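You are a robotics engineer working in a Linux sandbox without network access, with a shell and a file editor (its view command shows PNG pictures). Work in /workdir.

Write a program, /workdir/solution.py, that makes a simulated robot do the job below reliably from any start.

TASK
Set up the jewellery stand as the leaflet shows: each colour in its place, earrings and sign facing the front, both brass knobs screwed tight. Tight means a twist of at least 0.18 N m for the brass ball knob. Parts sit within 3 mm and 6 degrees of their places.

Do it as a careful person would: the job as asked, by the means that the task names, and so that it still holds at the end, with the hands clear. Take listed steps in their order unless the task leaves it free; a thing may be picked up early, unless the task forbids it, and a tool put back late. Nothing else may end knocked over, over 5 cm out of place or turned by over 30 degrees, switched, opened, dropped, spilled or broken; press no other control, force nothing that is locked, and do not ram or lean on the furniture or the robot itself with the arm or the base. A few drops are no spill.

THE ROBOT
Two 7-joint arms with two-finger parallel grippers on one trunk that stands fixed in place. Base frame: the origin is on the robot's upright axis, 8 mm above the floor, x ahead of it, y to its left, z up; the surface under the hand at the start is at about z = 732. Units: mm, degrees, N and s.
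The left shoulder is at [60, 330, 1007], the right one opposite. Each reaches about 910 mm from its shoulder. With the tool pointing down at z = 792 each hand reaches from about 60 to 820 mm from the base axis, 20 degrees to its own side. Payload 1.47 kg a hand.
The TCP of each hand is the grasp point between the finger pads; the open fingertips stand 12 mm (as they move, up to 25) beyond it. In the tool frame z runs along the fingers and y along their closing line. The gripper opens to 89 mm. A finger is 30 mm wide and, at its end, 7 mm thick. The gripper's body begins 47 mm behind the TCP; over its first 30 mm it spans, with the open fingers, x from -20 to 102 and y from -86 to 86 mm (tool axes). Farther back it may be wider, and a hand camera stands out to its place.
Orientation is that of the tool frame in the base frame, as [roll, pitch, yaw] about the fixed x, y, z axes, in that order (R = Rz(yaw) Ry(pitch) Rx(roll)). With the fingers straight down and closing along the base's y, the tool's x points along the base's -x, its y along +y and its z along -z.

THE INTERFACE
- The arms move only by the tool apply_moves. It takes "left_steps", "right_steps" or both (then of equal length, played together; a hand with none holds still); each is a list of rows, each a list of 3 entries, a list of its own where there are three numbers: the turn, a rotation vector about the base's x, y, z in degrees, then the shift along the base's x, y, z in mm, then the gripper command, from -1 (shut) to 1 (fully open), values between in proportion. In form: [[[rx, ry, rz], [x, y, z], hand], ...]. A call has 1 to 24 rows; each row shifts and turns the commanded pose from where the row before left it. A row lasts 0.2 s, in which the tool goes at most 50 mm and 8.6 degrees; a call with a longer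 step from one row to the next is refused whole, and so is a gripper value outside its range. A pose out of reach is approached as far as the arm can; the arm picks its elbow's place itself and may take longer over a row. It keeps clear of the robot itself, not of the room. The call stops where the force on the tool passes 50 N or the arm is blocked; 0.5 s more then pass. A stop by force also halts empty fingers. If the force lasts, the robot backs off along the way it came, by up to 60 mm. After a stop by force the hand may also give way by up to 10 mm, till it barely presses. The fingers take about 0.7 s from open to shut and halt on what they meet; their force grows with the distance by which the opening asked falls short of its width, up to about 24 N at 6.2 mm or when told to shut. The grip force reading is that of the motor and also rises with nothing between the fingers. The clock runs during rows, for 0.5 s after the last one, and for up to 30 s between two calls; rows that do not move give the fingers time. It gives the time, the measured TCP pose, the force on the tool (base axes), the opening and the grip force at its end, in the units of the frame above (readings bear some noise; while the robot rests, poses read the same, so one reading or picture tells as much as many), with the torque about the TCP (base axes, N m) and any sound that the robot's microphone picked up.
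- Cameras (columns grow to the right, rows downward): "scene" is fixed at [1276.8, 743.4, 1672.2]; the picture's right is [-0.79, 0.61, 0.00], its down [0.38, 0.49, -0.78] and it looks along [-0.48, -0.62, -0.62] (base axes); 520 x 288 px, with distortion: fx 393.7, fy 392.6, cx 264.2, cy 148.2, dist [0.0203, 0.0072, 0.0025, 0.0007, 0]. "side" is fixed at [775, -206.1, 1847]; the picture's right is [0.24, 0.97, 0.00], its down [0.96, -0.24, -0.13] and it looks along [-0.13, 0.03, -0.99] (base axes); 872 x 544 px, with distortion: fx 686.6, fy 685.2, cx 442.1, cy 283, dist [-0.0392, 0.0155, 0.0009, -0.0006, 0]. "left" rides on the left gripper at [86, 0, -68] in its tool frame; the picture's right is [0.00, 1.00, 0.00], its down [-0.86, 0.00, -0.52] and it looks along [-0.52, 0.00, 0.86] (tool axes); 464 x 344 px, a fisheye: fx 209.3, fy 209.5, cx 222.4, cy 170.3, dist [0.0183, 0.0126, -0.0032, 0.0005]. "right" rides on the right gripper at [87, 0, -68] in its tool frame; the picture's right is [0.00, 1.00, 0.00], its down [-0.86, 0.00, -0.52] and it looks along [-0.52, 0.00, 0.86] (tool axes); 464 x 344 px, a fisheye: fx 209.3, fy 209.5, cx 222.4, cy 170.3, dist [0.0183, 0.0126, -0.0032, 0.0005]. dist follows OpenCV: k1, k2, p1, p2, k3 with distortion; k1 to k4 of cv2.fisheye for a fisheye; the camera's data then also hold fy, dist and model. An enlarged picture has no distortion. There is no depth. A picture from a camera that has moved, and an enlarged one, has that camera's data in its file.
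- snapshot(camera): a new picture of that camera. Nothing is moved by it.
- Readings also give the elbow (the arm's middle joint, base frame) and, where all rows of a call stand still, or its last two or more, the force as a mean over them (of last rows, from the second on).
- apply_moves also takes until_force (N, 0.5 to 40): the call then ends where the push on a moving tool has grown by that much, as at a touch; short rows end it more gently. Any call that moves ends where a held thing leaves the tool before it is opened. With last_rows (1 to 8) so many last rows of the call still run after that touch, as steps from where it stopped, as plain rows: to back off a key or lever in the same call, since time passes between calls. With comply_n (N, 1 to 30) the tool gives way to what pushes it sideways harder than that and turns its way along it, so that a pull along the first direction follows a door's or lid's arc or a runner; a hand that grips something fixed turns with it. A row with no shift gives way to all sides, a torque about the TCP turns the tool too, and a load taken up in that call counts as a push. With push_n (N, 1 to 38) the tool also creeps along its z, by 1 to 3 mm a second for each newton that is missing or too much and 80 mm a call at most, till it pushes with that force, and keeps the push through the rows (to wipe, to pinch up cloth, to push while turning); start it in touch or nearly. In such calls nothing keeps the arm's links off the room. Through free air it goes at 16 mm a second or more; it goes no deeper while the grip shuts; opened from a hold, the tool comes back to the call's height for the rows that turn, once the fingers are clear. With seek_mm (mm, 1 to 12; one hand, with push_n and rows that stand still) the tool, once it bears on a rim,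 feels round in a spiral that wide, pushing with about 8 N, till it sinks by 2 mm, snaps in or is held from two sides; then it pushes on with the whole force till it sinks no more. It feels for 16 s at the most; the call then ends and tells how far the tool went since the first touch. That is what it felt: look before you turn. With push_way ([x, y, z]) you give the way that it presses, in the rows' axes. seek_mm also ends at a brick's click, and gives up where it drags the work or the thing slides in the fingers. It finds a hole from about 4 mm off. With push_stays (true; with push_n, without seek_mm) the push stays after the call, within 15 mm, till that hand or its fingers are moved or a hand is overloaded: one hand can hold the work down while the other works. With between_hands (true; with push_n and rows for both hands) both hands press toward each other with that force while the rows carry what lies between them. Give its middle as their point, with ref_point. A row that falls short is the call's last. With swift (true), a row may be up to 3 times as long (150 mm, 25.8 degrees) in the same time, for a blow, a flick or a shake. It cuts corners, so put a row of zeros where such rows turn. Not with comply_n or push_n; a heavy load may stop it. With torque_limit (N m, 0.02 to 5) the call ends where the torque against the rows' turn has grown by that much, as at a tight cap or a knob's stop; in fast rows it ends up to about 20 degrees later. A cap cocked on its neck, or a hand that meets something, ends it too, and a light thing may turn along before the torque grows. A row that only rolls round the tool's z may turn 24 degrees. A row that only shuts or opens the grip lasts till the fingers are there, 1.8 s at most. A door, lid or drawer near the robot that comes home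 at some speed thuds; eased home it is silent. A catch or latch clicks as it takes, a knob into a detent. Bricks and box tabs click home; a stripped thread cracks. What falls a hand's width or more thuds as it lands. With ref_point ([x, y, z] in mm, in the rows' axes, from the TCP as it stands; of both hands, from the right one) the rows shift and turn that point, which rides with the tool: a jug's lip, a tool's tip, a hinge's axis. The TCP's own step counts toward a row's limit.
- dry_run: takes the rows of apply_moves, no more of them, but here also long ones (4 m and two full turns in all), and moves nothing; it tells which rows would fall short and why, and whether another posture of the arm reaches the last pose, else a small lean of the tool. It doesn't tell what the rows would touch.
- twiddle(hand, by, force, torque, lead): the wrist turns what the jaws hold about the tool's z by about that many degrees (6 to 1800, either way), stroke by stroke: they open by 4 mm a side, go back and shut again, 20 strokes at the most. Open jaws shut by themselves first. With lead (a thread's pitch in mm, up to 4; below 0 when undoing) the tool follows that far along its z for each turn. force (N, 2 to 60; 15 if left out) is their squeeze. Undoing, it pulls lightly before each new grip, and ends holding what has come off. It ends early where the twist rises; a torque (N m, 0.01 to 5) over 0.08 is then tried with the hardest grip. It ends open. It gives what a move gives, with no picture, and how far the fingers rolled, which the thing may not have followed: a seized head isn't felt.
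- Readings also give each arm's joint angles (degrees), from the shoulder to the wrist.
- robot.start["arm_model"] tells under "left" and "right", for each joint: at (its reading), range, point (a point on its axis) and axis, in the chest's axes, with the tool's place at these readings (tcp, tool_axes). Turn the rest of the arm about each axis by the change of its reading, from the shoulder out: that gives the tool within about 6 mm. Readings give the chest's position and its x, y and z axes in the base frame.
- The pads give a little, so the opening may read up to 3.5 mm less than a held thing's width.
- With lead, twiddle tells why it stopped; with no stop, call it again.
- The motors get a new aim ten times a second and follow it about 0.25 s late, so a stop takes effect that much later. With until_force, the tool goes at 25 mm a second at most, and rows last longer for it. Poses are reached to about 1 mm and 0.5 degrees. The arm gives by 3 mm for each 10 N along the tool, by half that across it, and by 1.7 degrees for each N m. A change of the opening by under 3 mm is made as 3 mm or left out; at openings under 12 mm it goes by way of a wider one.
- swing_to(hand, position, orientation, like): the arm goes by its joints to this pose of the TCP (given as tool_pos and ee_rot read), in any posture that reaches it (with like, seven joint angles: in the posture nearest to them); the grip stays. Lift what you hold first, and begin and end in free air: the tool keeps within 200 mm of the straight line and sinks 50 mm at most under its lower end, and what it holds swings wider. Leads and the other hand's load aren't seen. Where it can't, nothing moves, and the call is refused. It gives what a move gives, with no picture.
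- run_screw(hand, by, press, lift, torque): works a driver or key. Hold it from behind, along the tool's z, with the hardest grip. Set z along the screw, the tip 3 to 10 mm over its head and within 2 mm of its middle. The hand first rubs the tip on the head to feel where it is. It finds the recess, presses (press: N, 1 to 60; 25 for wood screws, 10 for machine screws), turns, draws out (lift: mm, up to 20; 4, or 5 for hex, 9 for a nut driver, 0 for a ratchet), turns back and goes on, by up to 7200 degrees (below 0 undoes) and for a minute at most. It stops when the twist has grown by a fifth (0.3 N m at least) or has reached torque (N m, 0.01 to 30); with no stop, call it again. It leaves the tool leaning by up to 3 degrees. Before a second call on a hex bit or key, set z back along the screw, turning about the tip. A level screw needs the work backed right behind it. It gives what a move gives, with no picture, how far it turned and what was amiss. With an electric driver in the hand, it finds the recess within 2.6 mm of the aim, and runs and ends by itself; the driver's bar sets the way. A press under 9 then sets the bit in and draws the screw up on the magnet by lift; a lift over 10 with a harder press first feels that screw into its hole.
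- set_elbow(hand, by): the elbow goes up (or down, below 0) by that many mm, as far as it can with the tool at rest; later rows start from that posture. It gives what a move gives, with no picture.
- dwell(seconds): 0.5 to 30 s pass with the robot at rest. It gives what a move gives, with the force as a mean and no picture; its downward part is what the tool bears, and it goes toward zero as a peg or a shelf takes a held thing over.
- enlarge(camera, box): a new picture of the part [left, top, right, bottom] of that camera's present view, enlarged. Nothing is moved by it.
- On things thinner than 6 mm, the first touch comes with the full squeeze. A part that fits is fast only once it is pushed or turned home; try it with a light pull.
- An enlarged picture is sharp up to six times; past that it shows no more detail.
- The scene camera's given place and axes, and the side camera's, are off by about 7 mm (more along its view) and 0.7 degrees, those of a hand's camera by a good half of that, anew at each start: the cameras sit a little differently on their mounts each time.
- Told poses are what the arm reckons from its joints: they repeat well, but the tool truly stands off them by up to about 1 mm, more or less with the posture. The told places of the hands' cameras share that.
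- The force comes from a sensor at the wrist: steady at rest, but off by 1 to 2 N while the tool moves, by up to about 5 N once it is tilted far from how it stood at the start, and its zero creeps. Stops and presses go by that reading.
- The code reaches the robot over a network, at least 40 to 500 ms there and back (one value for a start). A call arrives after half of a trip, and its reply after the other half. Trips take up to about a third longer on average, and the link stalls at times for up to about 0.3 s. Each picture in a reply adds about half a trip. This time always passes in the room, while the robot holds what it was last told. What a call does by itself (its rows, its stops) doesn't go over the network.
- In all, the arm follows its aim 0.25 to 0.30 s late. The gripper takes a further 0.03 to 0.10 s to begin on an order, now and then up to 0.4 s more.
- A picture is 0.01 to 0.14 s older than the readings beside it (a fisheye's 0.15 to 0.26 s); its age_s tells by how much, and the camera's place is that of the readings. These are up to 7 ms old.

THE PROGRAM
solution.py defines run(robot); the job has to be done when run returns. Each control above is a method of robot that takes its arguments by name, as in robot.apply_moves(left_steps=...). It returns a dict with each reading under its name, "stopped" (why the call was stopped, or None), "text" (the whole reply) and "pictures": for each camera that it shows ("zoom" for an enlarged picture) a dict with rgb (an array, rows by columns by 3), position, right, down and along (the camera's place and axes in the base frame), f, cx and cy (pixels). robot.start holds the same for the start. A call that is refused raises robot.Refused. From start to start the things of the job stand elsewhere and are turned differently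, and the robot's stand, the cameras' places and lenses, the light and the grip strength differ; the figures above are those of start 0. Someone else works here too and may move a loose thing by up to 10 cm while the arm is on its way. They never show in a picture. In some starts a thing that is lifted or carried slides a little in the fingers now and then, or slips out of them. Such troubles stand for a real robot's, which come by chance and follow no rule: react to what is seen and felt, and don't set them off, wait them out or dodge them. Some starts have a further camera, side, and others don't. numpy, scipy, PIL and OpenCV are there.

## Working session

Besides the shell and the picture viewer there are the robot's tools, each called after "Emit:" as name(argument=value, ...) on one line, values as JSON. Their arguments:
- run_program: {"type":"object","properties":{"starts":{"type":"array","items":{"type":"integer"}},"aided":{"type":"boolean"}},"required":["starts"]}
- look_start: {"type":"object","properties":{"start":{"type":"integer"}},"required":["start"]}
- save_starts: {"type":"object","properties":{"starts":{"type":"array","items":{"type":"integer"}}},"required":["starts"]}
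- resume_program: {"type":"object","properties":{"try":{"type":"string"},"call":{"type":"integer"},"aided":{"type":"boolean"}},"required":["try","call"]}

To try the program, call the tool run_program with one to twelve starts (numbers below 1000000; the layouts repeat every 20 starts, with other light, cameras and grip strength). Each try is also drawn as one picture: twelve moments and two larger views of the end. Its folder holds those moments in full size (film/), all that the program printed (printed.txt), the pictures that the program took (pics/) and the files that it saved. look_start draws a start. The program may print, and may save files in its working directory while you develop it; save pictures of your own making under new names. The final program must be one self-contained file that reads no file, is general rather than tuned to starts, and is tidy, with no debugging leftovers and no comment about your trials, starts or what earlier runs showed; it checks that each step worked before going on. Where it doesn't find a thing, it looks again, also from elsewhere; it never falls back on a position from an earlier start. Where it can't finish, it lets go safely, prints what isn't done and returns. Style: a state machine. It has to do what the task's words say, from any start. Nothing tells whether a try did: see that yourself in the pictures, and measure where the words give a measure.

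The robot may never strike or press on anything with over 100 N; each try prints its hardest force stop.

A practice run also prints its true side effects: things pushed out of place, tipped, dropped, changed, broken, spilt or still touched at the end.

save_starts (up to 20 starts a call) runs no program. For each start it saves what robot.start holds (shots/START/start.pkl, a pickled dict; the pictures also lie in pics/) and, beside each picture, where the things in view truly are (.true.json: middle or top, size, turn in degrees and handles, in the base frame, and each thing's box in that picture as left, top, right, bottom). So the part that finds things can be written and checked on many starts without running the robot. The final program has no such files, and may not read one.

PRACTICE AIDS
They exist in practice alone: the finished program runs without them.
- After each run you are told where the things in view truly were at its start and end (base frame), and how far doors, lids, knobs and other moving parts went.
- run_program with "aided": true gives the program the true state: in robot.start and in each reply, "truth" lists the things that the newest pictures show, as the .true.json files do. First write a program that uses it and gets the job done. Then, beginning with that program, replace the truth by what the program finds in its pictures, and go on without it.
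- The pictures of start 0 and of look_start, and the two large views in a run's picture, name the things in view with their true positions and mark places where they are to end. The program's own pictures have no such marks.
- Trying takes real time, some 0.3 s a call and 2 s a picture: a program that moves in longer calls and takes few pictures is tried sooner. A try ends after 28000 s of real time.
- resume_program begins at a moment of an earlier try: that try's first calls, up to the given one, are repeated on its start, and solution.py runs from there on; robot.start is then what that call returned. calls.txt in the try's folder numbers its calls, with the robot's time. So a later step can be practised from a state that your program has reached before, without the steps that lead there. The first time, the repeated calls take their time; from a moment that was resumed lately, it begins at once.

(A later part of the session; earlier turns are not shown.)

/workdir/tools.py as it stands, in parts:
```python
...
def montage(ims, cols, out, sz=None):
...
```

Emit:
run_program(starts=[42,43,44,45,47,48,49,50,51,52,53,54], aided=true)

```text
start 42: the program ran to its end; ended at 61 s after 54 calls; force stops 0; side effects: none; picture: runs/006_start42/film.png
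truly, at the start (base frame, mm): cream display plinth middle [734.0, -105.0, 756.0], turned 88.0 degrees; square brass post middle [639.0, -594.0, 802.0], turned 76.0 degrees; square brass post middle [653.0, -535.0, 802.0], turned 76.0 degrees; walnut bridge middle [791.0, -512.0, 774.0], turned 76.0 degrees; grey ring cone middle [591.0, -394.0, 754.0], turned -139.0 degrees; wide gold ring middle [719.0, 178.0, 764.0], turned 88.0 degrees; pink earring card middle [662.0, 317.0, 781.0], turned 88.0 degrees; green brooch pad middle [795.0, 223.0, 771.0], turned 88.0 degrees; grey ring cone middle [583.0, -494.0, 770.0], turned 179.0 degrees; wide red ring middle [707.0, 219.0, 764.0], turned 91.0 degrees; blue earring card middle [654.0, 141.0, 781.0], turned 88.0 degrees; purple brooch pad middle [798.0, 308.0, 771.0], turned 88.0 degrees; grey ring cone middle [651.0, -296.0, 770.0], turned 12.0 degrees; wide teal ring middle [698.0, 115.0, 764.0], turned 131.0 degrees; yellow earring card middle [658.0, 229.0, 781.0], turned 88.0 degrees; orange brooch pad middle [791.0, 138.0, 771.0], turned 88.0 degrees
truly, at the end (base frame, mm): cream display plinth middle [734.0, -105.0, 756.0], turned 88.0 degrees; square brass post middle [639.0, -594.0, 802.0], turned 76.0 degrees; square brass post middle [653.0, -535.0, 802.0], turned 76.0 degrees; walnut bridge middle [791.0, -512.0, 774.0], turned 76.0 degrees; grey ring cone middle [591.0, -394.0, 754.0], turned -139.0 degrees; wide gold ring middle [719.0, 178.0, 764.0], turned 88.0 degrees; pink earring card middle [662.0, 317.0, 781.0], turned 88.0 degrees; green brooch pad middle [795.0, 223.0, 771.0], turned 88.0 degrees; grey ring cone middle [583.0, -494.0, 770.0], turned 179.0 degrees; wide red ring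 middle [707.0, 219.0, 764.0], turned 91.0 degrees; blue earring card middle [654.0, 141.0, 781.0], turned 88.0 degrees; purple brooch pad middle [798.0, 308.0, 771.0], turned 88.0 degrees; grey ring cone middle [651.0, -296.0, 770.0], turned 12.0 degrees; wide teal ring middle [698.0, 115.0, 764.0], turned 131.0 degrees; yellow earring card middle [658.0, 229.0, 781.0], turned 88.0 degrees; orange brooch pad middle [791.0, 138.0, 771.0], turned 88.0 degrees
['scene', 'right', 'left', 'side']
60.832937240600586

start 43: the program ran to its end; ended at 51 s after 54 calls; force stops 0; side effects: none; picture: runs/006_start43/film.png
truly, at the start (base frame, mm): cream display plinth middle [702.0, 24.0, 752.0], turned 104.0 degrees; square brass post middle [772.0, -417.0, 799.0], turned 104.0 degrees; square brass post middle [758.0, -359.0, 799.0], turned 104.0 degrees; walnut bridge middle [870.0, -274.0, 770.0], turned 104.0 degrees; grey ring cone middle [660.0, -327.0, 750.0], turned -65.0 degrees; wide gold ring middle [633.0, 319.0, 760.0], turned 102.0 degrees; pink earring card middle [543.0, 438.0, 777.0], turned 102.0 degrees; green brooch pad middle [695.0, 381.0, 768.0], turned 102.0 degrees; grey ring cone middle [725.0, -444.0, 767.0], turned 143.0 degrees; wide red ring middle [636.0, 379.0, 760.0], turned 154.0 degrees; blue earring card middle [580.0, 266.0, 777.0], turned 102.0 degrees; purple brooch pad middle [709.0, 449.0, 768.0], turned -137.0 degrees; grey ring cone middle [717.0, -193.0, 774.0], turned 104.0 degrees; wide teal ring middle [644.0, 268.0, 760.0], turned 102.0 degrees; yellow earring card middle [561.0, 352.0, 777.0], turned 102.0 degrees; orange brooch pad middle [713.0, 298.0, 768.0], turned 102.0 degrees
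truly, at the end (base frame, mm): cream display plinth middle [702.0, 24.0, 752.0], turned 104.0 degrees; square brass post middle [772.0, -417.0, 799.0], turned 104.0 degrees; square brass post middle [758.0, -359.0, 799.0], turned 104.0 degrees; walnut bridge middle [870.0, -274.0, 770.0], turned 104.0 degrees; grey ring cone middle [660.0, -327.0, 750.0], turned -65.0 degrees; wide gold ring middle [633.0, 319.0, 760.0], turned 102.0 degrees; pink earring card middle [543.0, 438.0, 777.0], turned 102.0 degrees; green brooch pad middle [695.0, 381.0, 768.0], turned 102.0 degrees; grey ring cone middle [725.0, -444.0, 767.0], turned 143.0 degrees; wide red ring middle [636.0, 379.0, 760.0], turned 154.0 degrees; blue earring card middle [580.0, 266.0, 777.0], turned 102.0 degrees; purple brooch pad middle [709.0, 449.0, 768.0], turned -137.0 degrees; grey ring cone middle [717.0, -193.0, 774.0], turned 104.0 degrees; wide teal ring middle [644.0, 268.0, 760.0], turned 102.0 degrees; yellow earring card middle [561.0, 352.0, 777.0], turned 102.0 degrees; orange brooch pad middle [713.0, 298.0, 768.0], turned 102.0 degrees
['scene', 'right', 'left', 'side']
57.6915078163147

start 44: the program ran to its end; ended at 62 s after 54 calls; force stops 0; side effects: none; picture: runs/006_start44/film.png
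truly, at the start (base frame, mm): cream display plinth middle [713.0, -17.0, 757.0], turned 96.0 degrees; square brass post middle [702.0, -466.0, 804.0], turned 96.0 degrees; square brass post middle [695.0, -407.0, 804.0], turned 96.0 degrees; walnut bridge middle [817.0, -338.0, 775.0], turned 96.0 degrees; grey ring cone middle [633.0, -335.0, 772.0], turned 3.0 degrees; wide gold ring middle [678.0, 266.0, 766.0], turned 96.0 degrees; pink earring card middle [602.0, 395.0, 782.0], turned 96.0 degrees; green brooch pad middle [747.0, 322.0, 773.0], turned 96.0 degrees; grey ring cone middle [682.0, -293.0, 779.0], turned 96.0 degrees; wide red ring middle [658.0, 330.0, 766.0], turned 171.0 degrees; blue earring card middle [619.0, 220.0, 782.0], turned 96.0 degrees; purple brooch pad middle [745.0, 380.0, 773.0], turned -66.0 degrees; grey ring cone middle [587.0, -221.0, 755.0], turned -95.0 degrees; wide teal ring middle [665.0, 207.0, 766.0], turned -67.0 degrees; yellow earring card middle [610.0, 308.0, 782.0], turned 96.0 degrees; orange brooch pad middle [755.0, 237.0, 773.0], turned 96.0 degrees
truly, at the end (base frame, mm): cream display plinth middle [713.0, -17.0, 757.0], turned 96.0 degrees; square brass post middle [702.0, -466.0, 804.0], turned 96.0 degrees; square brass post middle [695.0, -407.0, 804.0], turned 96.0 degrees; walnut bridge middle [817.0, -338.0, 775.0], turned 96.0 degrees; grey ring cone middle [633.0, -335.0, 772.0], turned 3.0 degrees; wide gold ring middle [678.0, 266.0, 766.0], turned 96.0 degrees; pink earring card middle [602.0, 395.0, 782.0], turned 96.0 degrees; green brooch pad middle [747.0, 322.0, 773.0], turned 96.0 degrees; grey ring cone middle [682.0, -293.0, 779.0], turned 96.0 degrees; wide red ring middle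 [658.0, 330.0, 766.0], turned 171.0 degrees; blue earring card middle [619.0, 220.0, 782.0], turned 96.0 degrees; purple brooch pad middle [745.0, 380.0, 773.0], turned -66.0 degrees; grey ring cone middle [587.0, -221.0, 755.0], turned -95.0 degrees; wide teal ring middle [665.0, 207.0, 766.0], turned -67.0 degrees; yellow earring card middle [610.0, 308.0, 782.0], turned 96.0 degrees; orange brooch pad middle [755.0, 237.0, 773.0], turned 96.0 degrees
['scene', 'right', 'left', 'side']
64.06415557861328

start 45: the program ran to its end; ended at 60 s after 54 calls; force stops 0; side effects: none; picture: runs/006_start45/film.png
truly, at the start (base frame, mm): cream display plinth middle [654.0, -16.0, 748.0], turned 82.0 degrees; square brass post middle [595.0, -472.0, 795.0], turned 90.0 degrees; square brass post middle [595.0, -412.0, 795.0], turned 90.0 degrees; walnut bridge middle [724.0, -357.0, 766.0], turned 90.0 degrees; grey ring cone middle [612.0, -563.0, 746.0], turned 178.0 degrees; wide gold ring middle [671.0, 277.0, 756.0], turned 86.0 degrees; pink earring card middle [619.0, 418.0, 773.0], turned 86.0 degrees; green brooch pad middle [744.0, 339.0, 764.0], turned -176.0 degrees; grey ring cone middle [510.0, -449.0, 746.0], turned -103.0 degrees; wide red ring middle [675.0, 329.0, 756.0], turned 86.0 degrees; blue earring card middle [606.0, 242.0, 773.0], turned 86.0 degrees; purple brooch pad middle [756.0, 404.0, 764.0], turned 86.0 degrees; grey ring cone middle [523.0, -262.0, 763.0], turned 42.0 degrees; wide teal ring middle [667.0, 225.0, 756.0], turned 86.0 degrees; yellow earring card middle [613.0, 330.0, 773.0], turned 86.0 degrees; orange brooch pad middle [742.0, 235.0, 764.0], turned 86.0 degrees
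truly, at the end (base frame, mm): cream display plinth middle [654.0, -16.0, 748.0], turned 82.0 degrees; square brass post middle [595.0, -472.0, 795.0], turned 90.0 degrees; square brass post middle [595.0, -412.0, 795.0], turned 90.0 degrees; walnut bridge middle [724.0, -357.0, 766.0], turned 90.0 degrees; grey ring cone middle [612.0, -563.0, 746.0], turned 178.0 degrees; wide gold ring middle [671.0, 277.0, 756.0], turned 86.0 degrees; pink earring card middle [619.0, 418.0, 773.0], turned 86.0 degrees; green brooch pad middle [744.0, 339.0, 764.0], turned -176.0 degrees; grey ring cone middle [510.0, -449.0, 746.0], turned -103.0 degrees; wide red ring middle [675.0, 329.0, 756.0], turned 86.0 degrees; blue earring card middle [606.0, 242.0, 773.0], turned 86.0 degrees; purple brooch pad middle [756.0, 404.0, 764.0], turned 86.0 degrees; grey ring cone middle [523.0, -262.0, 763.0], turned 42.0 degrees; wide teal ring middle [667.0, 225.0, 756.0], turned 86.0 degrees; yellow earring card middle [613.0, 330.0, 773.0], turned 86.0 degrees; orange brooch pad middle [742.0, 235.0, 764.0], turned 86.0 degrees
['scene', 'right', 'left', 'side']
56.36829996109009

start 47: the program ran to its end; ended at 52 s after 54 calls; force stops 0; side effects: none; picture: runs/006_start47/film.png
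truly, at the start (base frame, mm): cream display plinth middle [687.0, -4.0, 752.0], turned 87.0 degrees; square brass post middle [641.0, -459.0, 799.0], turned 91.0 degrees; square brass post middle [640.0, -399.0, 799.0], turned 91.0 degrees; walnut bridge middle [768.0, -342.0, 770.0], turned 91.0 degrees; grey ring cone middle [639.0, -339.0, 774.0], turned 91.0 degrees; wide gold ring middle [681.0, 284.0, 760.0], turned 91.0 degrees; pink earring card middle [616.0, 419.0, 777.0], turned 91.0 degrees; green brooch pad middle [755.0, 333.0, 768.0], turned 91.0 degrees; grey ring cone middle [589.0, -395.0, 767.0], turned 95.0 degrees; wide red ring middle [680.0, 336.0, 760.0], turned 91.0 degrees; blue earring card middle [619.0, 243.0, 777.0], turned 91.0 degrees; purple brooch pad middle [753.0, 418.0, 768.0], turned 91.0 degrees; grey ring cone middle [685.0, -549.0, 750.0], turned -125.0 degrees; wide teal ring middle [667.0, 231.0, 760.0], turned -17.0 degrees; yellow earring card middle [618.0, 331.0, 777.0], turned 91.0 degrees; orange brooch pad middle [756.0, 248.0, 768.0], turned 91.0 degrees
truly, at the end (base frame, mm): cream display plinth middle [687.0, -4.0, 752.0], turned 87.0 degrees; square brass post middle [641.0, -459.0, 799.0], turned 91.0 degrees; square brass post middle [640.0, -399.0, 799.0], turned 91.0 degrees; walnut bridge middle [768.0, -342.0, 770.0], turned 91.0 degrees; grey ring cone middle [639.0, -339.0, 774.0], turned 91.0 degrees; wide gold ring middle [681.0, 284.0, 760.0], turned 91.0 degrees; pink earring card middle [616.0, 419.0, 777.0], turned 91.0 degrees; green brooch pad middle [755.0, 333.0, 768.0], turned 91.0 degrees; grey ring cone middle [589.0, -395.0, 767.0], turned 95.0 degrees; wide red ring middle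 [680.0, 336.0, 760.0], turned 91.0 degrees; blue earring card middle [619.0, 243.0, 777.0], turned 91.0 degrees; purple brooch pad middle [753.0, 418.0, 768.0], turned 91.0 degrees; grey ring cone middle [685.0, -549.0, 750.0], turned -125.0 degrees; wide teal ring middle [667.0, 231.0, 760.0], turned -17.0 degrees; yellow earring card middle [618.0, 331.0, 777.0], turned 91.0 degrees; orange brooch pad middle [756.0, 248.0, 768.0], turned 91.0 degrees
['scene', 'right', 'left', 'side']
50.26563000679016

start 48: the program ran to its end; ended at 85 s after 54 calls; force stops 0; side effects: none; picture: runs/006_start48/film.png
truly, at the start (base frame, mm): cream display plinth middle [723.0, 135.0, 762.0], turned 98.0 degrees; square brass post middle [704.0, -332.0, 808.0], turned 98.0 degrees; square brass post middle [696.0, -272.0, 808.0], turned 98.0 degrees; walnut bridge middle [816.0, -200.0, 780.0], turned 98.0 degrees; grey ring cone middle [760.0, -379.0, 776.0], turned 5.0 degrees; wide gold ring middle [661.0, 385.0, 770.0], turned -139.0 degrees; pink earring card middle [578.0, 537.0, 787.0], turned 98.0 degrees; green brooch pad middle [725.0, 468.0, 777.0], turned 98.0 degrees; grey ring cone middle [654.0, -317.0, 776.0], turned -78.0 degrees; wide red ring middle [669.0, 430.0, 770.0], turned 122.0 degrees; blue earring card middle [601.0, 363.0, 787.0], turned 98.0 degrees; purple brooch pad middle [713.0, 553.0, 777.0], turned 98.0 degrees; grey ring cone middle [633.0, -58.0, 776.0], turned -111.0 degrees; wide teal ring middle [680.0, 317.0, 761.0], turned 40.0 degrees; yellow earring card middle [589.0, 450.0, 787.0], turned 98.0 degrees; orange brooch pad middle [736.0, 384.0, 777.0], turned 98.0 degrees
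truly, at the end (base frame, mm): cream display plinth middle [723.0, 135.0, 762.0], turned 98.0 degrees; square brass post middle [704.0, -332.0, 808.0], turned 98.0 degrees; square brass post middle [696.0, -272.0, 808.0], turned 98.0 degrees; walnut bridge middle [816.0, -200.0, 780.0], turned 98.0 degrees; grey ring cone middle [760.0, -379.0, 776.0], turned 5.0 degrees; wide gold ring middle [661.0, 385.0, 770.0], turned -139.0 degrees; pink earring card middle [578.0, 537.0, 787.0], turned 98.0 degrees; green brooch pad middle [725.0, 468.0, 777.0], turned 98.0 degrees; grey ring cone middle [654.0, -317.0, 776.0], turned -78.0 degrees; wide red ring middle [669.0, 430.0, 770.0], turned 122.0 degrees; blue earring card middle [601.0, 363.0, 787.0], turned 98.0 degrees; purple brooch pad middle [713.0, 553.0, 777.0], turned 98.0 degrees; grey ring cone middle [633.0, -58.0, 776.0], turned -111.0 degrees; wide teal ring middle [680.0, 317.0, 761.0], turned 40.0 degrees; yellow earring card middle [589.0, 450.0, 787.0], turned 98.0 degrees; orange brooch pad middle [736.0, 384.0, 777.0], turned 98.0 degrees
['scene', 'right', 'left', 'side']
70.41264986991882

start 49: the program ran to its end; ended at 54 s after 54 calls; force stops 0; side effects: none; picture: runs/006_start49/film.png
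truly, at the start (base frame, mm): cream display plinth middle [676.0, -119.0, 759.0], turned 81.0 degrees; square brass post middle [577.0, -541.0, 806.0], turned 80.0 degrees; square brass post middle [586.0, -482.0, 806.0], turned 80.0 degrees; walnut bridge middle [723.0, -449.0, 777.0], turned 80.0 degrees; grey ring cone middle [494.0, -451.0, 757.0], turned -124.0 degrees; wide gold ring middle [751.0, 182.0, 767.0], turned 80.0 degrees; pink earring card middle [712.0, 326.0, 784.0], turned 80.0 degrees; green brooch pad middle [832.0, 217.0, 775.0], turned 80.0 degrees; grey ring cone middle [605.0, -369.0, 781.0], turned 80.0 degrees; wide red ring middle [743.0, 230.0, 767.0], turned 49.0 degrees; blue earring card middle [683.0, 153.0, 784.0], turned 80.0 degrees; purple brooch pad middle [846.0, 301.0, 775.0], turned 80.0 degrees; grey ring cone middle [565.0, -321.0, 774.0], turned 64.0 degrees; wide teal ring middle [743.0, 131.0, 767.0], turned 80.0 degrees; yellow earring card middle [697.0, 240.0, 784.0], turned 80.0 degrees; orange brooch pad middle [818.0, 133.0, 775.0], turned 80.0 degrees
truly, at the end (base frame, mm): cream display plinth middle [676.0, -119.0, 759.0], turned 81.0 degrees; square brass post middle [577.0, -541.0, 806.0], turned 80.0 degrees; square brass post middle [586.0, -482.0, 806.0], turned 80.0 degrees; walnut bridge middle [723.0, -449.0, 777.0], turned 80.0 degrees; grey ring cone middle [494.0, -451.0, 757.0], turned -124.0 degrees; wide gold ring middle [751.0, 182.0, 767.0], turned 80.0 degrees; pink earring card middle [712.0, 326.0, 784.0], turned 80.0 degrees; green brooch pad middle [832.0, 217.0, 775.0], turned 80.0 degrees; grey ring cone middle [605.0, -369.0, 781.0], turned 80.0 degrees; wide red ring middle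 [743.0, 230.0, 767.0], turned 49.0 degrees; blue earring card middle [683.0, 153.0, 784.0], turned 80.0 degrees; purple brooch pad middle [846.0, 301.0, 775.0], turned 80.0 degrees; grey ring cone middle [565.0, -321.0, 774.0], turned 64.0 degrees; wide teal ring middle [743.0, 131.0, 767.0], turned 80.0 degrees; yellow earring card middle [697.0, 240.0, 784.0], turned 80.0 degrees; orange brooch pad middle [818.0, 133.0, 775.0], turned 80.0 degrees
['scene', 'right', 'left', 'side']
52.69663166999817

start 50: the program ran to its end; ended at 58 s after 54 calls; force stops 0; side effects: none; picture: runs/006_start50/film.png
truly, at the start (base frame, mm): cream display plinth middle [670.0, -35.0, 755.0], turned 94.0 degrees; square brass post middle [621.0, -499.0, 801.0], turned 94.0 degrees; square brass post middle [617.0, -439.0, 801.0], turned 94.0 degrees; walnut bridge middle [741.0, -376.0, 773.0], turned 94.0 degrees; grey ring cone middle [562.0, -363.0, 769.0], turned -176.0 degrees; wide gold ring middle [623.0, 245.0, 763.0], turned 94.0 degrees; pink earring card middle [551.0, 376.0, 780.0], turned 94.0 degrees; green brooch pad middle [704.0, 300.0, 770.0], turned 105.0 degrees; grey ring cone middle [609.0, -325.0, 776.0], turned 94.0 degrees; wide red ring middle [598.0, 310.0, 763.0], turned 27.0 degrees; blue earring card middle [563.0, 200.0, 780.0], turned 94.0 degrees; purple brooch pad middle [687.0, 382.0, 770.0], turned 94.0 degrees; grey ring cone middle [560.0, -224.0, 769.0], turned 102.0 degrees; wide teal ring middle [608.0, 191.0, 763.0], turned 97.0 degrees; yellow earring card middle [557.0, 288.0, 780.0], turned 94.0 degrees; orange brooch pad middle [699.0, 213.0, 770.0], turned 94.0 degrees
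truly, at the end (base frame, mm): cream display plinth middle [670.0, -35.0, 755.0], turned 94.0 degrees; square brass post middle [621.0, -499.0, 801.0], turned 94.0 degrees; square brass post middle [617.0, -439.0, 801.0], turned 94.0 degrees; walnut bridge middle [741.0, -376.0, 773.0], turned 94.0 degrees; grey ring cone middle [562.0, -363.0, 769.0], turned -176.0 degrees; wide gold ring middle [623.0, 245.0, 763.0], turned 94.0 degrees; pink earring card middle [551.0, 376.0, 780.0], turned 94.0 degrees; green brooch pad middle [704.0, 300.0, 770.0], turned 105.0 degrees; grey ring cone middle [609.0, -325.0, 776.0], turned 94.0 degrees; wide red ring middle [598.0, 310.0, 763.0], turned 27.0 degrees; blue earring card middle [563.0, 200.0, 780.0], turned 94.0 degrees; purple brooch pad middle [687.0, 382.0, 770.0], turned 94.0 degrees; grey ring cone middle [560.0, -224.0, 769.0], turned 102.0 degrees; wide teal ring middle [608.0, 191.0, 763.0], turned 97.0 degrees; yellow earring card middle [557.0, 288.0, 780.0], turned 94.0 degrees; orange brooch pad middle [699.0, 213.0, 770.0], turned 94.0 degrees
['scene', 'right', 'left', 'side']
60.75394654273987

start 51: the program ran to its end; ended at 54 s after 54 calls; force stops 0; side effects: none; picture: runs/006_start51/film.png
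truly, at the start (base frame, mm): cream display plinth middle [641.0, -117.0, 756.0], turned -106.0 degrees; square brass post middle [488.0, -549.0, 803.0], turned 67.0 degrees; square brass post middle [512.0, -494.0, 803.0], turned 67.0 degrees; walnut bridge middle [652.0, -495.0, 774.0], turned 67.0 degrees; grey ring cone middle [431.0, -443.0, 754.0], turned 55.0 degrees; wide gold ring middle [740.0, 142.0, 764.0], turned 75.0 degrees; pink earring card middle [714.0, 290.0, 781.0], turned 75.0 degrees; green brooch pad middle [819.0, 186.0, 772.0], turned 48.0 degrees; grey ring cone middle [414.0, -500.0, 754.0], turned 9.0 degrees; wide red ring middle [754.0, 193.0, 764.0], turned 75.0 degrees; blue earring card middle [669.0, 120.0, 781.0], turned 75.0 degrees; purple brooch pad middle [846.0, 252.0, 772.0], turned 75.0 degrees; grey ring cone middle [515.0, -282.0, 754.0], turned -133.0 degrees; wide teal ring middle [727.0, 92.0, 764.0], turned 75.0 degrees; yellow earring card middle [692.0, 205.0, 781.0], turned 75.0 degrees; orange brooch pad middle [802.0, 88.0, 772.0], turned 75.0 degrees
truly, at the end (base frame, mm): cream display plinth middle [641.0, -117.0, 756.0], turned -106.0 degrees; square brass post middle [488.0, -549.0, 803.0], turned 67.0 degrees; square brass post middle [512.0, -494.0, 803.0], turned 67.0 degrees; walnut bridge middle [652.0, -495.0, 774.0], turned 67.0 degrees; grey ring cone middle [431.0, -443.0, 754.0], turned 55.0 degrees; wide gold ring middle [740.0, 142.0, 764.0], turned 75.0 degrees; pink earring card middle [714.0, 290.0, 781.0], turned 75.0 degrees; green brooch pad middle [819.0, 186.0, 772.0], turned 48.0 degrees; grey ring cone middle [414.0, -500.0, 754.0], turned 9.0 degrees; wide red ring middle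 [754.0, 193.0, 764.0], turned 75.0 degrees; blue earring card middle [669.0, 120.0, 781.0], turned 75.0 degrees; purple brooch pad middle [846.0, 252.0, 772.0], turned 75.0 degrees; grey ring cone middle [515.0, -282.0, 754.0], turned -133.0 degrees; wide teal ring middle [727.0, 92.0, 764.0], turned 75.0 degrees; yellow earring card middle [692.0, 205.0, 781.0], turned 75.0 degrees; orange brooch pad middle [802.0, 88.0, 772.0], turned 75.0 degrees
['scene', 'right', 'left', 'side']
58.36133122444153

start 52: the program ran to its end; ended at 67 s after 54 calls; force stops 0; side effects: none; picture: runs/006_start52/film.png
truly, at the start (base frame, mm): cream display plinth middle [731.0, 106.0, 747.0], turned 90.0 degrees; square brass post middle [695.0, -336.0, 793.0], turned 95.0 degrees; square brass post middle [690.0, -276.0, 793.0], turned 95.0 degrees; walnut bridge middle [814.0, -211.0, 765.0], turned 95.0 degrees; grey ring cone middle [705.0, -435.0, 745.0], turned 128.0 degrees; wide gold ring middle [705.0, 396.0, 755.0], turned -173.0 degrees; pink earring card middle [624.0, 532.0, 772.0], turned 93.0 degrees; green brooch pad middle [788.0, 470.0, 762.0], turned -127.0 degrees; grey ring cone middle [602.0, -267.0, 761.0], turned 56.0 degrees; wide red ring middle [692.0, 452.0, 755.0], turned 93.0 degrees; blue earring card middle [634.0, 356.0, 772.0], turned 93.0 degrees; purple brooch pad middle [761.0, 537.0, 762.0], turned 93.0 degrees; grey ring cone middle [622.0, -89.0, 761.0], turned -136.0 degrees; wide teal ring middle [718.0, 301.0, 739.0], turned 154.0 degrees; yellow earring card middle [629.0, 444.0, 772.0], turned 93.0 degrees; orange brooch pad middle [771.0, 367.0, 762.0], turned 93.0 degrees
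truly, at the end (base frame, mm): cream display plinth middle [731.0, 106.0, 747.0], turned 90.0 degrees; square brass post middle [695.0, -336.0, 793.0], turned 95.0 degrees; square brass post middle [690.0, -276.0, 793.0], turned 95.0 degrees; walnut bridge middle [814.0, -211.0, 765.0], turned 95.0 degrees; grey ring cone middle [705.0, -435.0, 745.0], turned 128.0 degrees; wide gold ring middle [705.0, 396.0, 755.0], turned -173.0 degrees; pink earring card middle [624.0, 532.0, 772.0], turned 93.0 degrees; green brooch pad middle [788.0, 470.0, 762.0], turned -127.0 degrees; grey ring cone middle [602.0, -267.0, 761.0], turned 56.0 degrees; wide red ring middle [692.0, 452.0, 755.0], turned 93.0 degrees; blue earring card middle [634.0, 356.0, 772.0], turned 93.0 degrees; purple brooch pad middle [761.0, 537.0, 762.0], turned 93.0 degrees; grey ring cone middle [622.0, -89.0, 761.0], turned -136.0 degrees; wide teal ring middle [718.0, 301.0, 739.0], turned 154.0 degrees; yellow earring card middle [629.0, 444.0, 772.0], turned 93.0 degrees; orange brooch pad middle [771.0, 367.0, 762.0], turned 93.0 degrees
['scene', 'right', 'left', 'side']
67.78310537338257

start 53: the program ran to its end; ended at 75 s after 54 calls; force stops 0; side effects: none; picture: runs/006_start53/film.png
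truly, at the start (base frame, mm): cream display plinth middle [696.0, 158.0, 756.0], turned 98.0 degrees; square brass post middle [681.0, -309.0, 803.0], turned 98.0 degrees; square brass post middle [672.0, -249.0, 803.0], turned 98.0 degrees; walnut bridge middle [792.0, -177.0, 774.0], turned 98.0 degrees; grey ring cone middle [718.0, -358.0, 771.0], turned -139.0 degrees; wide gold ring middle [614.0, 440.0, 765.0], turned -16.0 degrees; pink earring card middle [547.0, 559.0, 781.0], turned 98.0 degrees; green brooch pad middle [695.0, 491.0, 772.0], turned 98.0 degrees; grey ring cone middle [624.0, -287.0, 771.0], turned -149.0 degrees; wide red ring middle [621.0, 485.0, 765.0], turned 98.0 degrees; blue earring card middle [572.0, 385.0, 781.0], turned 98.0 degrees; purple brooch pad middle [717.0, 551.0, 772.0], turned -90.0 degrees; grey ring cone middle [648.0, -30.0, 771.0], turned 158.0 degrees; wide teal ring middle [639.0, 357.0, 765.0], turned -17.0 degrees; yellow earring card middle [559.0, 472.0, 781.0], turned 98.0 degrees; orange brooch pad middle [707.0, 407.0, 772.0], turned 98.0 degrees
truly, at the end (base frame, mm): cream display plinth middle [696.0, 158.0, 756.0], turned 98.0 degrees; square brass post middle [681.0, -309.0, 803.0], turned 98.0 degrees; square brass post middle [672.0, -249.0, 803.0], turned 98.0 degrees; walnut bridge middle [792.0, -177.0, 774.0], turned 98.0 degrees; grey ring cone middle [718.0, -358.0, 771.0], turned -139.0 degrees; wide gold ring middle [614.0, 440.0, 765.0], turned -16.0 degrees; pink earring card middle [547.0, 559.0, 781.0], turned 98.0 degrees; green brooch pad middle [695.0, 491.0, 772.0], turned 98.0 degrees; grey ring cone middle [624.0, -287.0, 771.0], turned -149.0 degrees; wide red ring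 middle [621.0, 485.0, 765.0], turned 98.0 degrees; blue earring card middle [572.0, 385.0, 781.0], turned 98.0 degrees; purple brooch pad middle [717.0, 551.0, 772.0], turned -90.0 degrees; grey ring cone middle [648.0, -30.0, 771.0], turned 158.0 degrees; wide teal ring middle [639.0, 357.0, 765.0], turned -17.0 degrees; yellow earring card middle [559.0, 472.0, 781.0], turned 98.0 degrees; orange brooch pad middle [707.0, 407.0, 772.0], turned 98.0 degrees
['scene', 'right', 'left', 'side']
70.81006669998169

start 54: the program ran to its end; ended at 72 s after 54 calls; force stops 0; side effects: none; picture: runs/006_start54/film.png
truly, at the start (base frame, mm): cream display plinth middle [698.0, 193.0, 757.0], turned 103.0 degrees; square brass post middle [787.0, -254.0, 804.0], turned 106.0 degrees; square brass post middle [771.0, -196.0, 804.0], turned 106.0 degrees; walnut bridge middle [880.0, -108.0, 775.0], turned 106.0 degrees; grey ring cone middle [649.0, -48.0, 756.0], turned 101.0 degrees; wide gold ring middle [678.0, 473.0, 766.0], turned 100.0 degrees; pink earring card middle [593.0, 596.0, 782.0], turned 100.0 degrees; green brooch pad middle [743.0, 532.0, 773.0], turned 100.0 degrees; grey ring cone middle [697.0, -281.0, 772.0], turned 17.0 degrees; wide red ring middle [669.0, 524.0, 766.0], turned 100.0 degrees; blue earring card middle [622.0, 423.0, 782.0], turned 100.0 degrees; purple brooch pad middle [721.0, 581.0, 773.0], turned -171.0 degrees; grey ring cone middle [641.0, -135.0, 772.0], turned -38.0 degrees; wide teal ring middle [686.0, 421.0, 766.0], turned 100.0 degrees; yellow earring card middle [608.0, 510.0, 782.0], turned 100.0 degrees; orange brooch pad middle [757.0, 449.0, 773.0], turned 100.0 degrees
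truly, at the end (base frame, mm): cream display plinth middle [698.0, 193.0, 757.0], turned 103.0 degrees; square brass post middle [787.0, -254.0, 804.0], turned 106.0 degrees; square brass post middle [771.0, -196.0, 804.0], turned 106.0 degrees; walnut bridge middle [880.0, -108.0, 775.0], turned 106.0 degrees; grey ring cone middle [649.0, -48.0, 756.0], turned 101.0 degrees; wide gold ring middle [678.0, 473.0, 766.0], turned 100.0 degrees; pink earring card middle [593.0, 596.0, 782.0], turned 100.0 degrees; green brooch pad middle [743.0, 532.0, 773.0], turned 100.0 degrees; grey ring cone middle [697.0, -281.0, 772.0], turned 17.0 degrees; wide red ring middle [669.0, 524.0, 766.0], turned 100.0 degrees; blue earring card middle [622.0, 423.0, 782.0], turned 100.0 degrees; purple brooch pad middle [721.0, 581.0, 773.0], turned -171.0 degrees; grey ring cone middle [641.0, -135.0, 772.0], turned -38.0 degrees; wide teal ring middle [686.0, 421.0, 766.0], turned 100.0 degrees; yellow earring card middle [608.0, 510.0, 782.0], turned 100.0 degrees; orange brooch pad middle [757.0, 449.0, 773.0], turned 100.0 degrees
['scene', 'right', 'left', 'side']
72.5176293849945
```

Emit:
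run_program(starts=[56,57,58,59], aided=true)

```text
start 56: the program ran to its end; ended at 57 s after 54 calls; force stops 0; side effects: none; picture: runs/007_start56/film.png
truly, at the start (base frame, mm): cream display plinth middle [677.0, 51.0, 744.0], turned 88.0 degrees; square brass post middle [603.0, -408.0, 790.0], turned 91.0 degrees; square brass post middle [603.0, -348.0, 790.0], turned 91.0 degrees; walnut bridge middle [731.0, -292.0, 762.0], turned 91.0 degrees; grey ring cone middle [524.0, -408.0, 758.0], turned 157.0 degrees; wide gold ring middle [660.0, 334.0, 752.0], turned 88.0 degrees; pink earring card middle [602.0, 472.0, 769.0], turned 88.0 degrees; green brooch pad middle [742.0, 390.0, 759.0], turned 110.0 degrees; grey ring cone middle [529.0, -335.0, 758.0], turned 103.0 degrees; wide red ring middle [662.0, 386.0, 752.0], turned 88.0 degrees; blue earring card middle [596.0, 296.0, 769.0], turned 88.0 degrees; purple brooch pad middle [739.0, 464.0, 759.0], turned 88.0 degrees; grey ring cone middle [585.0, -113.0, 751.0], turned -19.0 degrees; wide teal ring middle [658.0, 282.0, 752.0], turned 88.0 degrees; yellow earring card middle [599.0, 384.0, 769.0], turned 88.0 degrees; orange brooch pad middle [732.0, 294.0, 759.0], turned 88.0 degrees
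truly, at the end (base frame, mm): cream display plinth middle [677.0, 51.0, 744.0], turned 88.0 degrees; square brass post middle [603.0, -408.0, 790.0], turned 91.0 degrees; square brass post middle [603.0, -348.0, 790.0], turned 91.0 degrees; walnut bridge middle [731.0, -292.0, 762.0], turned 91.0 degrees; grey ring cone middle [524.0, -408.0, 758.0], turned 157.0 degrees; wide gold ring middle [660.0, 334.0, 752.0], turned 88.0 degrees; pink earring card middle [602.0, 472.0, 769.0], turned 88.0 degrees; green brooch pad middle [742.0, 390.0, 759.0], turned 110.0 degrees; grey ring cone middle [529.0, -335.0, 758.0], turned 103.0 degrees; wide red ring middle [662.0, 386.0, 752.0], turned 88.0 degrees; blue earring card middle [596.0, 296.0, 769.0], turned 88.0 degrees; purple brooch pad middle [739.0, 464.0, 759.0], turned 88.0 degrees; grey ring cone middle [585.0, -113.0, 751.0], turned -19.0 degrees; wide teal ring middle [658.0, 282.0, 752.0], turned 88.0 degrees; yellow earring card middle [599.0, 384.0, 769.0], turned 88.0 degrees; orange brooch pad middle [732.0, 294.0, 759.0], turned 88.0 degrees
['scene', 'right', 'left', 'side']
53.08183789253235

start 57: the program ran to its end; ended at 68 s after 54 calls; force stops 0; side effects: none; picture: runs/007_start57/film.png
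truly, at the start (base frame, mm): cream display plinth middle [715.0, 22.0, 749.0], turned 101.0 degrees; square brass post middle [755.0, -428.0, 796.0], turned 104.0 degrees; square brass post middle [741.0, -370.0, 796.0], turned 104.0 degrees; walnut bridge middle [853.0, -285.0, 767.0], turned 104.0 degrees; grey ring cone middle [650.0, -310.0, 764.0], turned -160.0 degrees; wide gold ring middle [636.0, 294.0, 758.0], turned 101.0 degrees; pink earring card middle [549.0, 416.0, 774.0], turned 101.0 degrees; green brooch pad middle [700.0, 355.0, 765.0], turned 101.0 degrees; grey ring cone middle [710.0, -502.0, 764.0], turned 48.0 degrees; wide red ring middle [613.0, 338.0, 758.0], turned -39.0 degrees; blue earring card middle [581.0, 243.0, 774.0], turned 101.0 degrees; purple brooch pad middle [684.0, 439.0, 765.0], turned 101.0 degrees; grey ring cone middle [662.0, -376.0, 764.0], turned -59.0 degrees; wide teal ring middle [645.0, 243.0, 758.0], turned 101.0 degrees; yellow earring card middle [565.0, 330.0, 774.0], turned 101.0 degrees; orange brooch pad middle [715.0, 272.0, 765.0], turned 101.0 degrees
truly, at the end (base frame, mm): cream display plinth middle [715.0, 22.0, 749.0], turned 101.0 degrees; square brass post middle [755.0, -428.0, 796.0], turned 104.0 degrees; square brass post middle [741.0, -370.0, 796.0], turned 104.0 degrees; walnut bridge middle [853.0, -285.0, 767.0], turned 104.0 degrees; grey ring cone middle [650.0, -310.0, 764.0], turned -160.0 degrees; wide gold ring middle [636.0, 294.0, 758.0], turned 101.0 degrees; pink earring card middle [549.0, 416.0, 774.0], turned 101.0 degrees; green brooch pad middle [700.0, 355.0, 765.0], turned 101.0 degrees; grey ring cone middle [710.0, -502.0, 764.0], turned 48.0 degrees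; wide red ring middle [613.0, 338.0, 758.0], turned -39.0 degrees; blue earring card middle [581.0, 243.0, 774.0], turned 101.0 degrees; purple brooch pad middle [684.0, 439.0, 765.0], turned 101.0 degrees; grey ring cone middle [662.0, -376.0, 764.0], turned -59.0 degrees; wide teal ring middle [645.0, 243.0, 758.0], turned 101.0 degrees; yellow earring card middle [565.0, 330.0, 774.0], turned 101.0 degrees; orange brooch pad middle [715.0, 272.0, 765.0], turned 101.0 degrees
['scene', 'right', 'left', 'side']
60.36450505256653

start 58: the program ran to its end; ended at 63 s after 54 calls; force stops 0; side effects: none; picture: runs/007_start58/film.png
truly, at the start (base frame, mm): cream display plinth middle [694.0, -108.0, 747.0], turned 86.0 degrees; square brass post middle [578.0, -561.0, 794.0], turned 86.0 degrees; square brass post middle [582.0, -501.0, 794.0], turned 86.0 degrees; walnut bridge middle [715.0, -456.0, 765.0], turned 86.0 degrees; grey ring cone middle [586.0, -278.0, 762.0], turned 94.0 degrees; wide gold ring middle [687.0, 175.0, 756.0], turned 86.0 degrees; pink earring card middle [635.0, 315.0, 772.0], turned 86.0 degrees; green brooch pad middle [764.0, 217.0, 763.0], turned 86.0 degrees; grey ring cone middle [591.0, -387.0, 769.0], turned 86.0 degrees; wide red ring middle [691.0, 227.0, 756.0], turned 86.0 degrees; blue earring card middle [621.0, 140.0, 772.0], turned 86.0 degrees; purple brooch pad middle [771.0, 302.0, 763.0], turned 86.0 degrees; grey ring cone middle [529.0, -566.0, 762.0], turned -164.0 degrees; wide teal ring middle [683.0, 123.0, 756.0], turned 86.0 degrees; yellow earring card middle [628.0, 227.0, 772.0], turned 86.0 degrees; orange brooch pad middle [758.0, 132.0, 763.0], turned 86.0 degrees
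truly, at the end (base frame, mm): cream display plinth middle [694.0, -108.0, 747.0], turned 86.0 degrees; square brass post middle [578.0, -561.0, 794.0], turned 86.0 degrees; square brass post middle [582.0, -501.0, 794.0], turned 86.0 degrees; walnut bridge middle [715.0, -456.0, 765.0], turned 86.0 degrees; grey ring cone middle [586.0, -278.0, 762.0], turned 94.0 degrees; wide gold ring middle [687.0, 175.0, 756.0], turned 86.0 degrees; pink earring card middle [635.0, 315.0, 772.0], turned 86.0 degrees; green brooch pad middle [764.0, 217.0, 763.0], turned 86.0 degrees; grey ring cone middle [591.0, -387.0, 769.0], turned 86.0 degrees; wide red ring middle [691.0, 227.0, 756.0], turned 86.0 degrees; blue earring card middle [621.0, 140.0, 772.0], turned 86.0 degrees; purple brooch pad middle [771.0, 302.0, 763.0], turned 86.0 degrees; grey ring cone middle [529.0, -566.0, 762.0], turned -164.0 degrees; wide teal ring middle [683.0, 123.0, 756.0], turned 86.0 degrees; yellow earring card middle [628.0, 227.0, 772.0], turned 86.0 degrees; orange brooch pad middle [758.0, 132.0, 763.0], turned 86.0 degrees
['scene', 'right', 'left', 'side']
55.18522381782532

start 59: the program ran to its end; ended at 66 s after 54 calls; force stops 0; side effects: none; picture: runs/007_start59/film.png
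truly, at the start (base frame, mm): cream display plinth middle [678.0, -31.0, 748.0], turned 90.0 degrees; square brass post middle [682.0, -496.0, 795.0], turned 95.0 degrees; square brass post middle [676.0, -436.0, 795.0], turned 95.0 degrees; walnut bridge middle [800.0, -370.0, 766.0], turned 95.0 degrees; grey ring cone middle [579.0, -310.0, 746.0], turned 119.0 degrees; wide gold ring middle [684.0, 254.0, 757.0], turned 90.0 degrees; pink earring card middle [621.0, 390.0, 773.0], turned 90.0 degrees; green brooch pad middle [758.0, 303.0, 764.0], turned 90.0 degrees; grey ring cone middle [590.0, -357.0, 746.0], turned 97.0 degrees; wide red ring middle [665.0, 320.0, 757.0], turned 77.0 degrees; blue earring card middle [622.0, 214.0, 773.0], turned 90.0 degrees; purple brooch pad middle [758.0, 388.0, 764.0], turned 90.0 degrees; grey ring cone middle [585.0, -230.0, 763.0], turned 150.0 degrees; wide teal ring middle [685.0, 202.0, 757.0], turned 90.0 degrees; yellow earring card middle [621.0, 302.0, 773.0], turned 90.0 degrees; orange brooch pad middle [759.0, 218.0, 764.0], turned 90.0 degrees
truly, at the end (base frame, mm): cream display plinth middle [678.0, -31.0, 748.0], turned 90.0 degrees; square brass post middle [682.0, -496.0, 795.0], turned 95.0 degrees; square brass post middle [676.0, -436.0, 795.0], turned 95.0 degrees; walnut bridge middle [800.0, -370.0, 766.0], turned 95.0 degrees; grey ring cone middle [579.0, -310.0, 746.0], turned 119.0 degrees; wide gold ring middle [684.0, 254.0, 757.0], turned 90.0 degrees; pink earring card middle [621.0, 390.0, 773.0], turned 90.0 degrees; green brooch pad middle [758.0, 303.0, 764.0], turned 90.0 degrees; grey ring cone middle [590.0, -357.0, 746.0], turned 97.0 degrees; wide red ring middle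 [665.0, 320.0, 757.0], turned 77.0 degrees; blue earring card middle [622.0, 214.0, 773.0], turned 90.0 degrees; purple brooch pad middle [758.0, 388.0, 764.0], turned 90.0 degrees; grey ring cone middle [585.0, -230.0, 763.0], turned 150.0 degrees; wide teal ring middle [685.0, 202.0, 757.0], turned 90.0 degrees; yellow earring card middle [621.0, 302.0, 773.0], turned 90.0 degrees; orange brooch pad middle [759.0, 218.0, 764.0], turned 90.0 degrees
['scene', 'right', 'left', 'side']
57.72468137741089
```

```bash
cd /workdir; mkdir -p data; for d in runs/00[567]_start*; do cp $d/log.pkl data/${d##*start}.pkl; done; cat > m3.py <<'E'
from tools import *
lf=[]
for f in sorted(glob.glob('data/*.pkl')):
    L=pickle.load(open(f,'rb'))[:-1]
    lf+=[l['pic']['rgb'][::-1,::-1,::-1][150:380] for l in L if l['tag']=='leaf' and l['cam']!='scene']
montage(lf,4,'v/b.png')
E
python3 m3.py; df -h . | tail -1
```

```text
/dev/vda        252G  2.6G   79G   4% /
```

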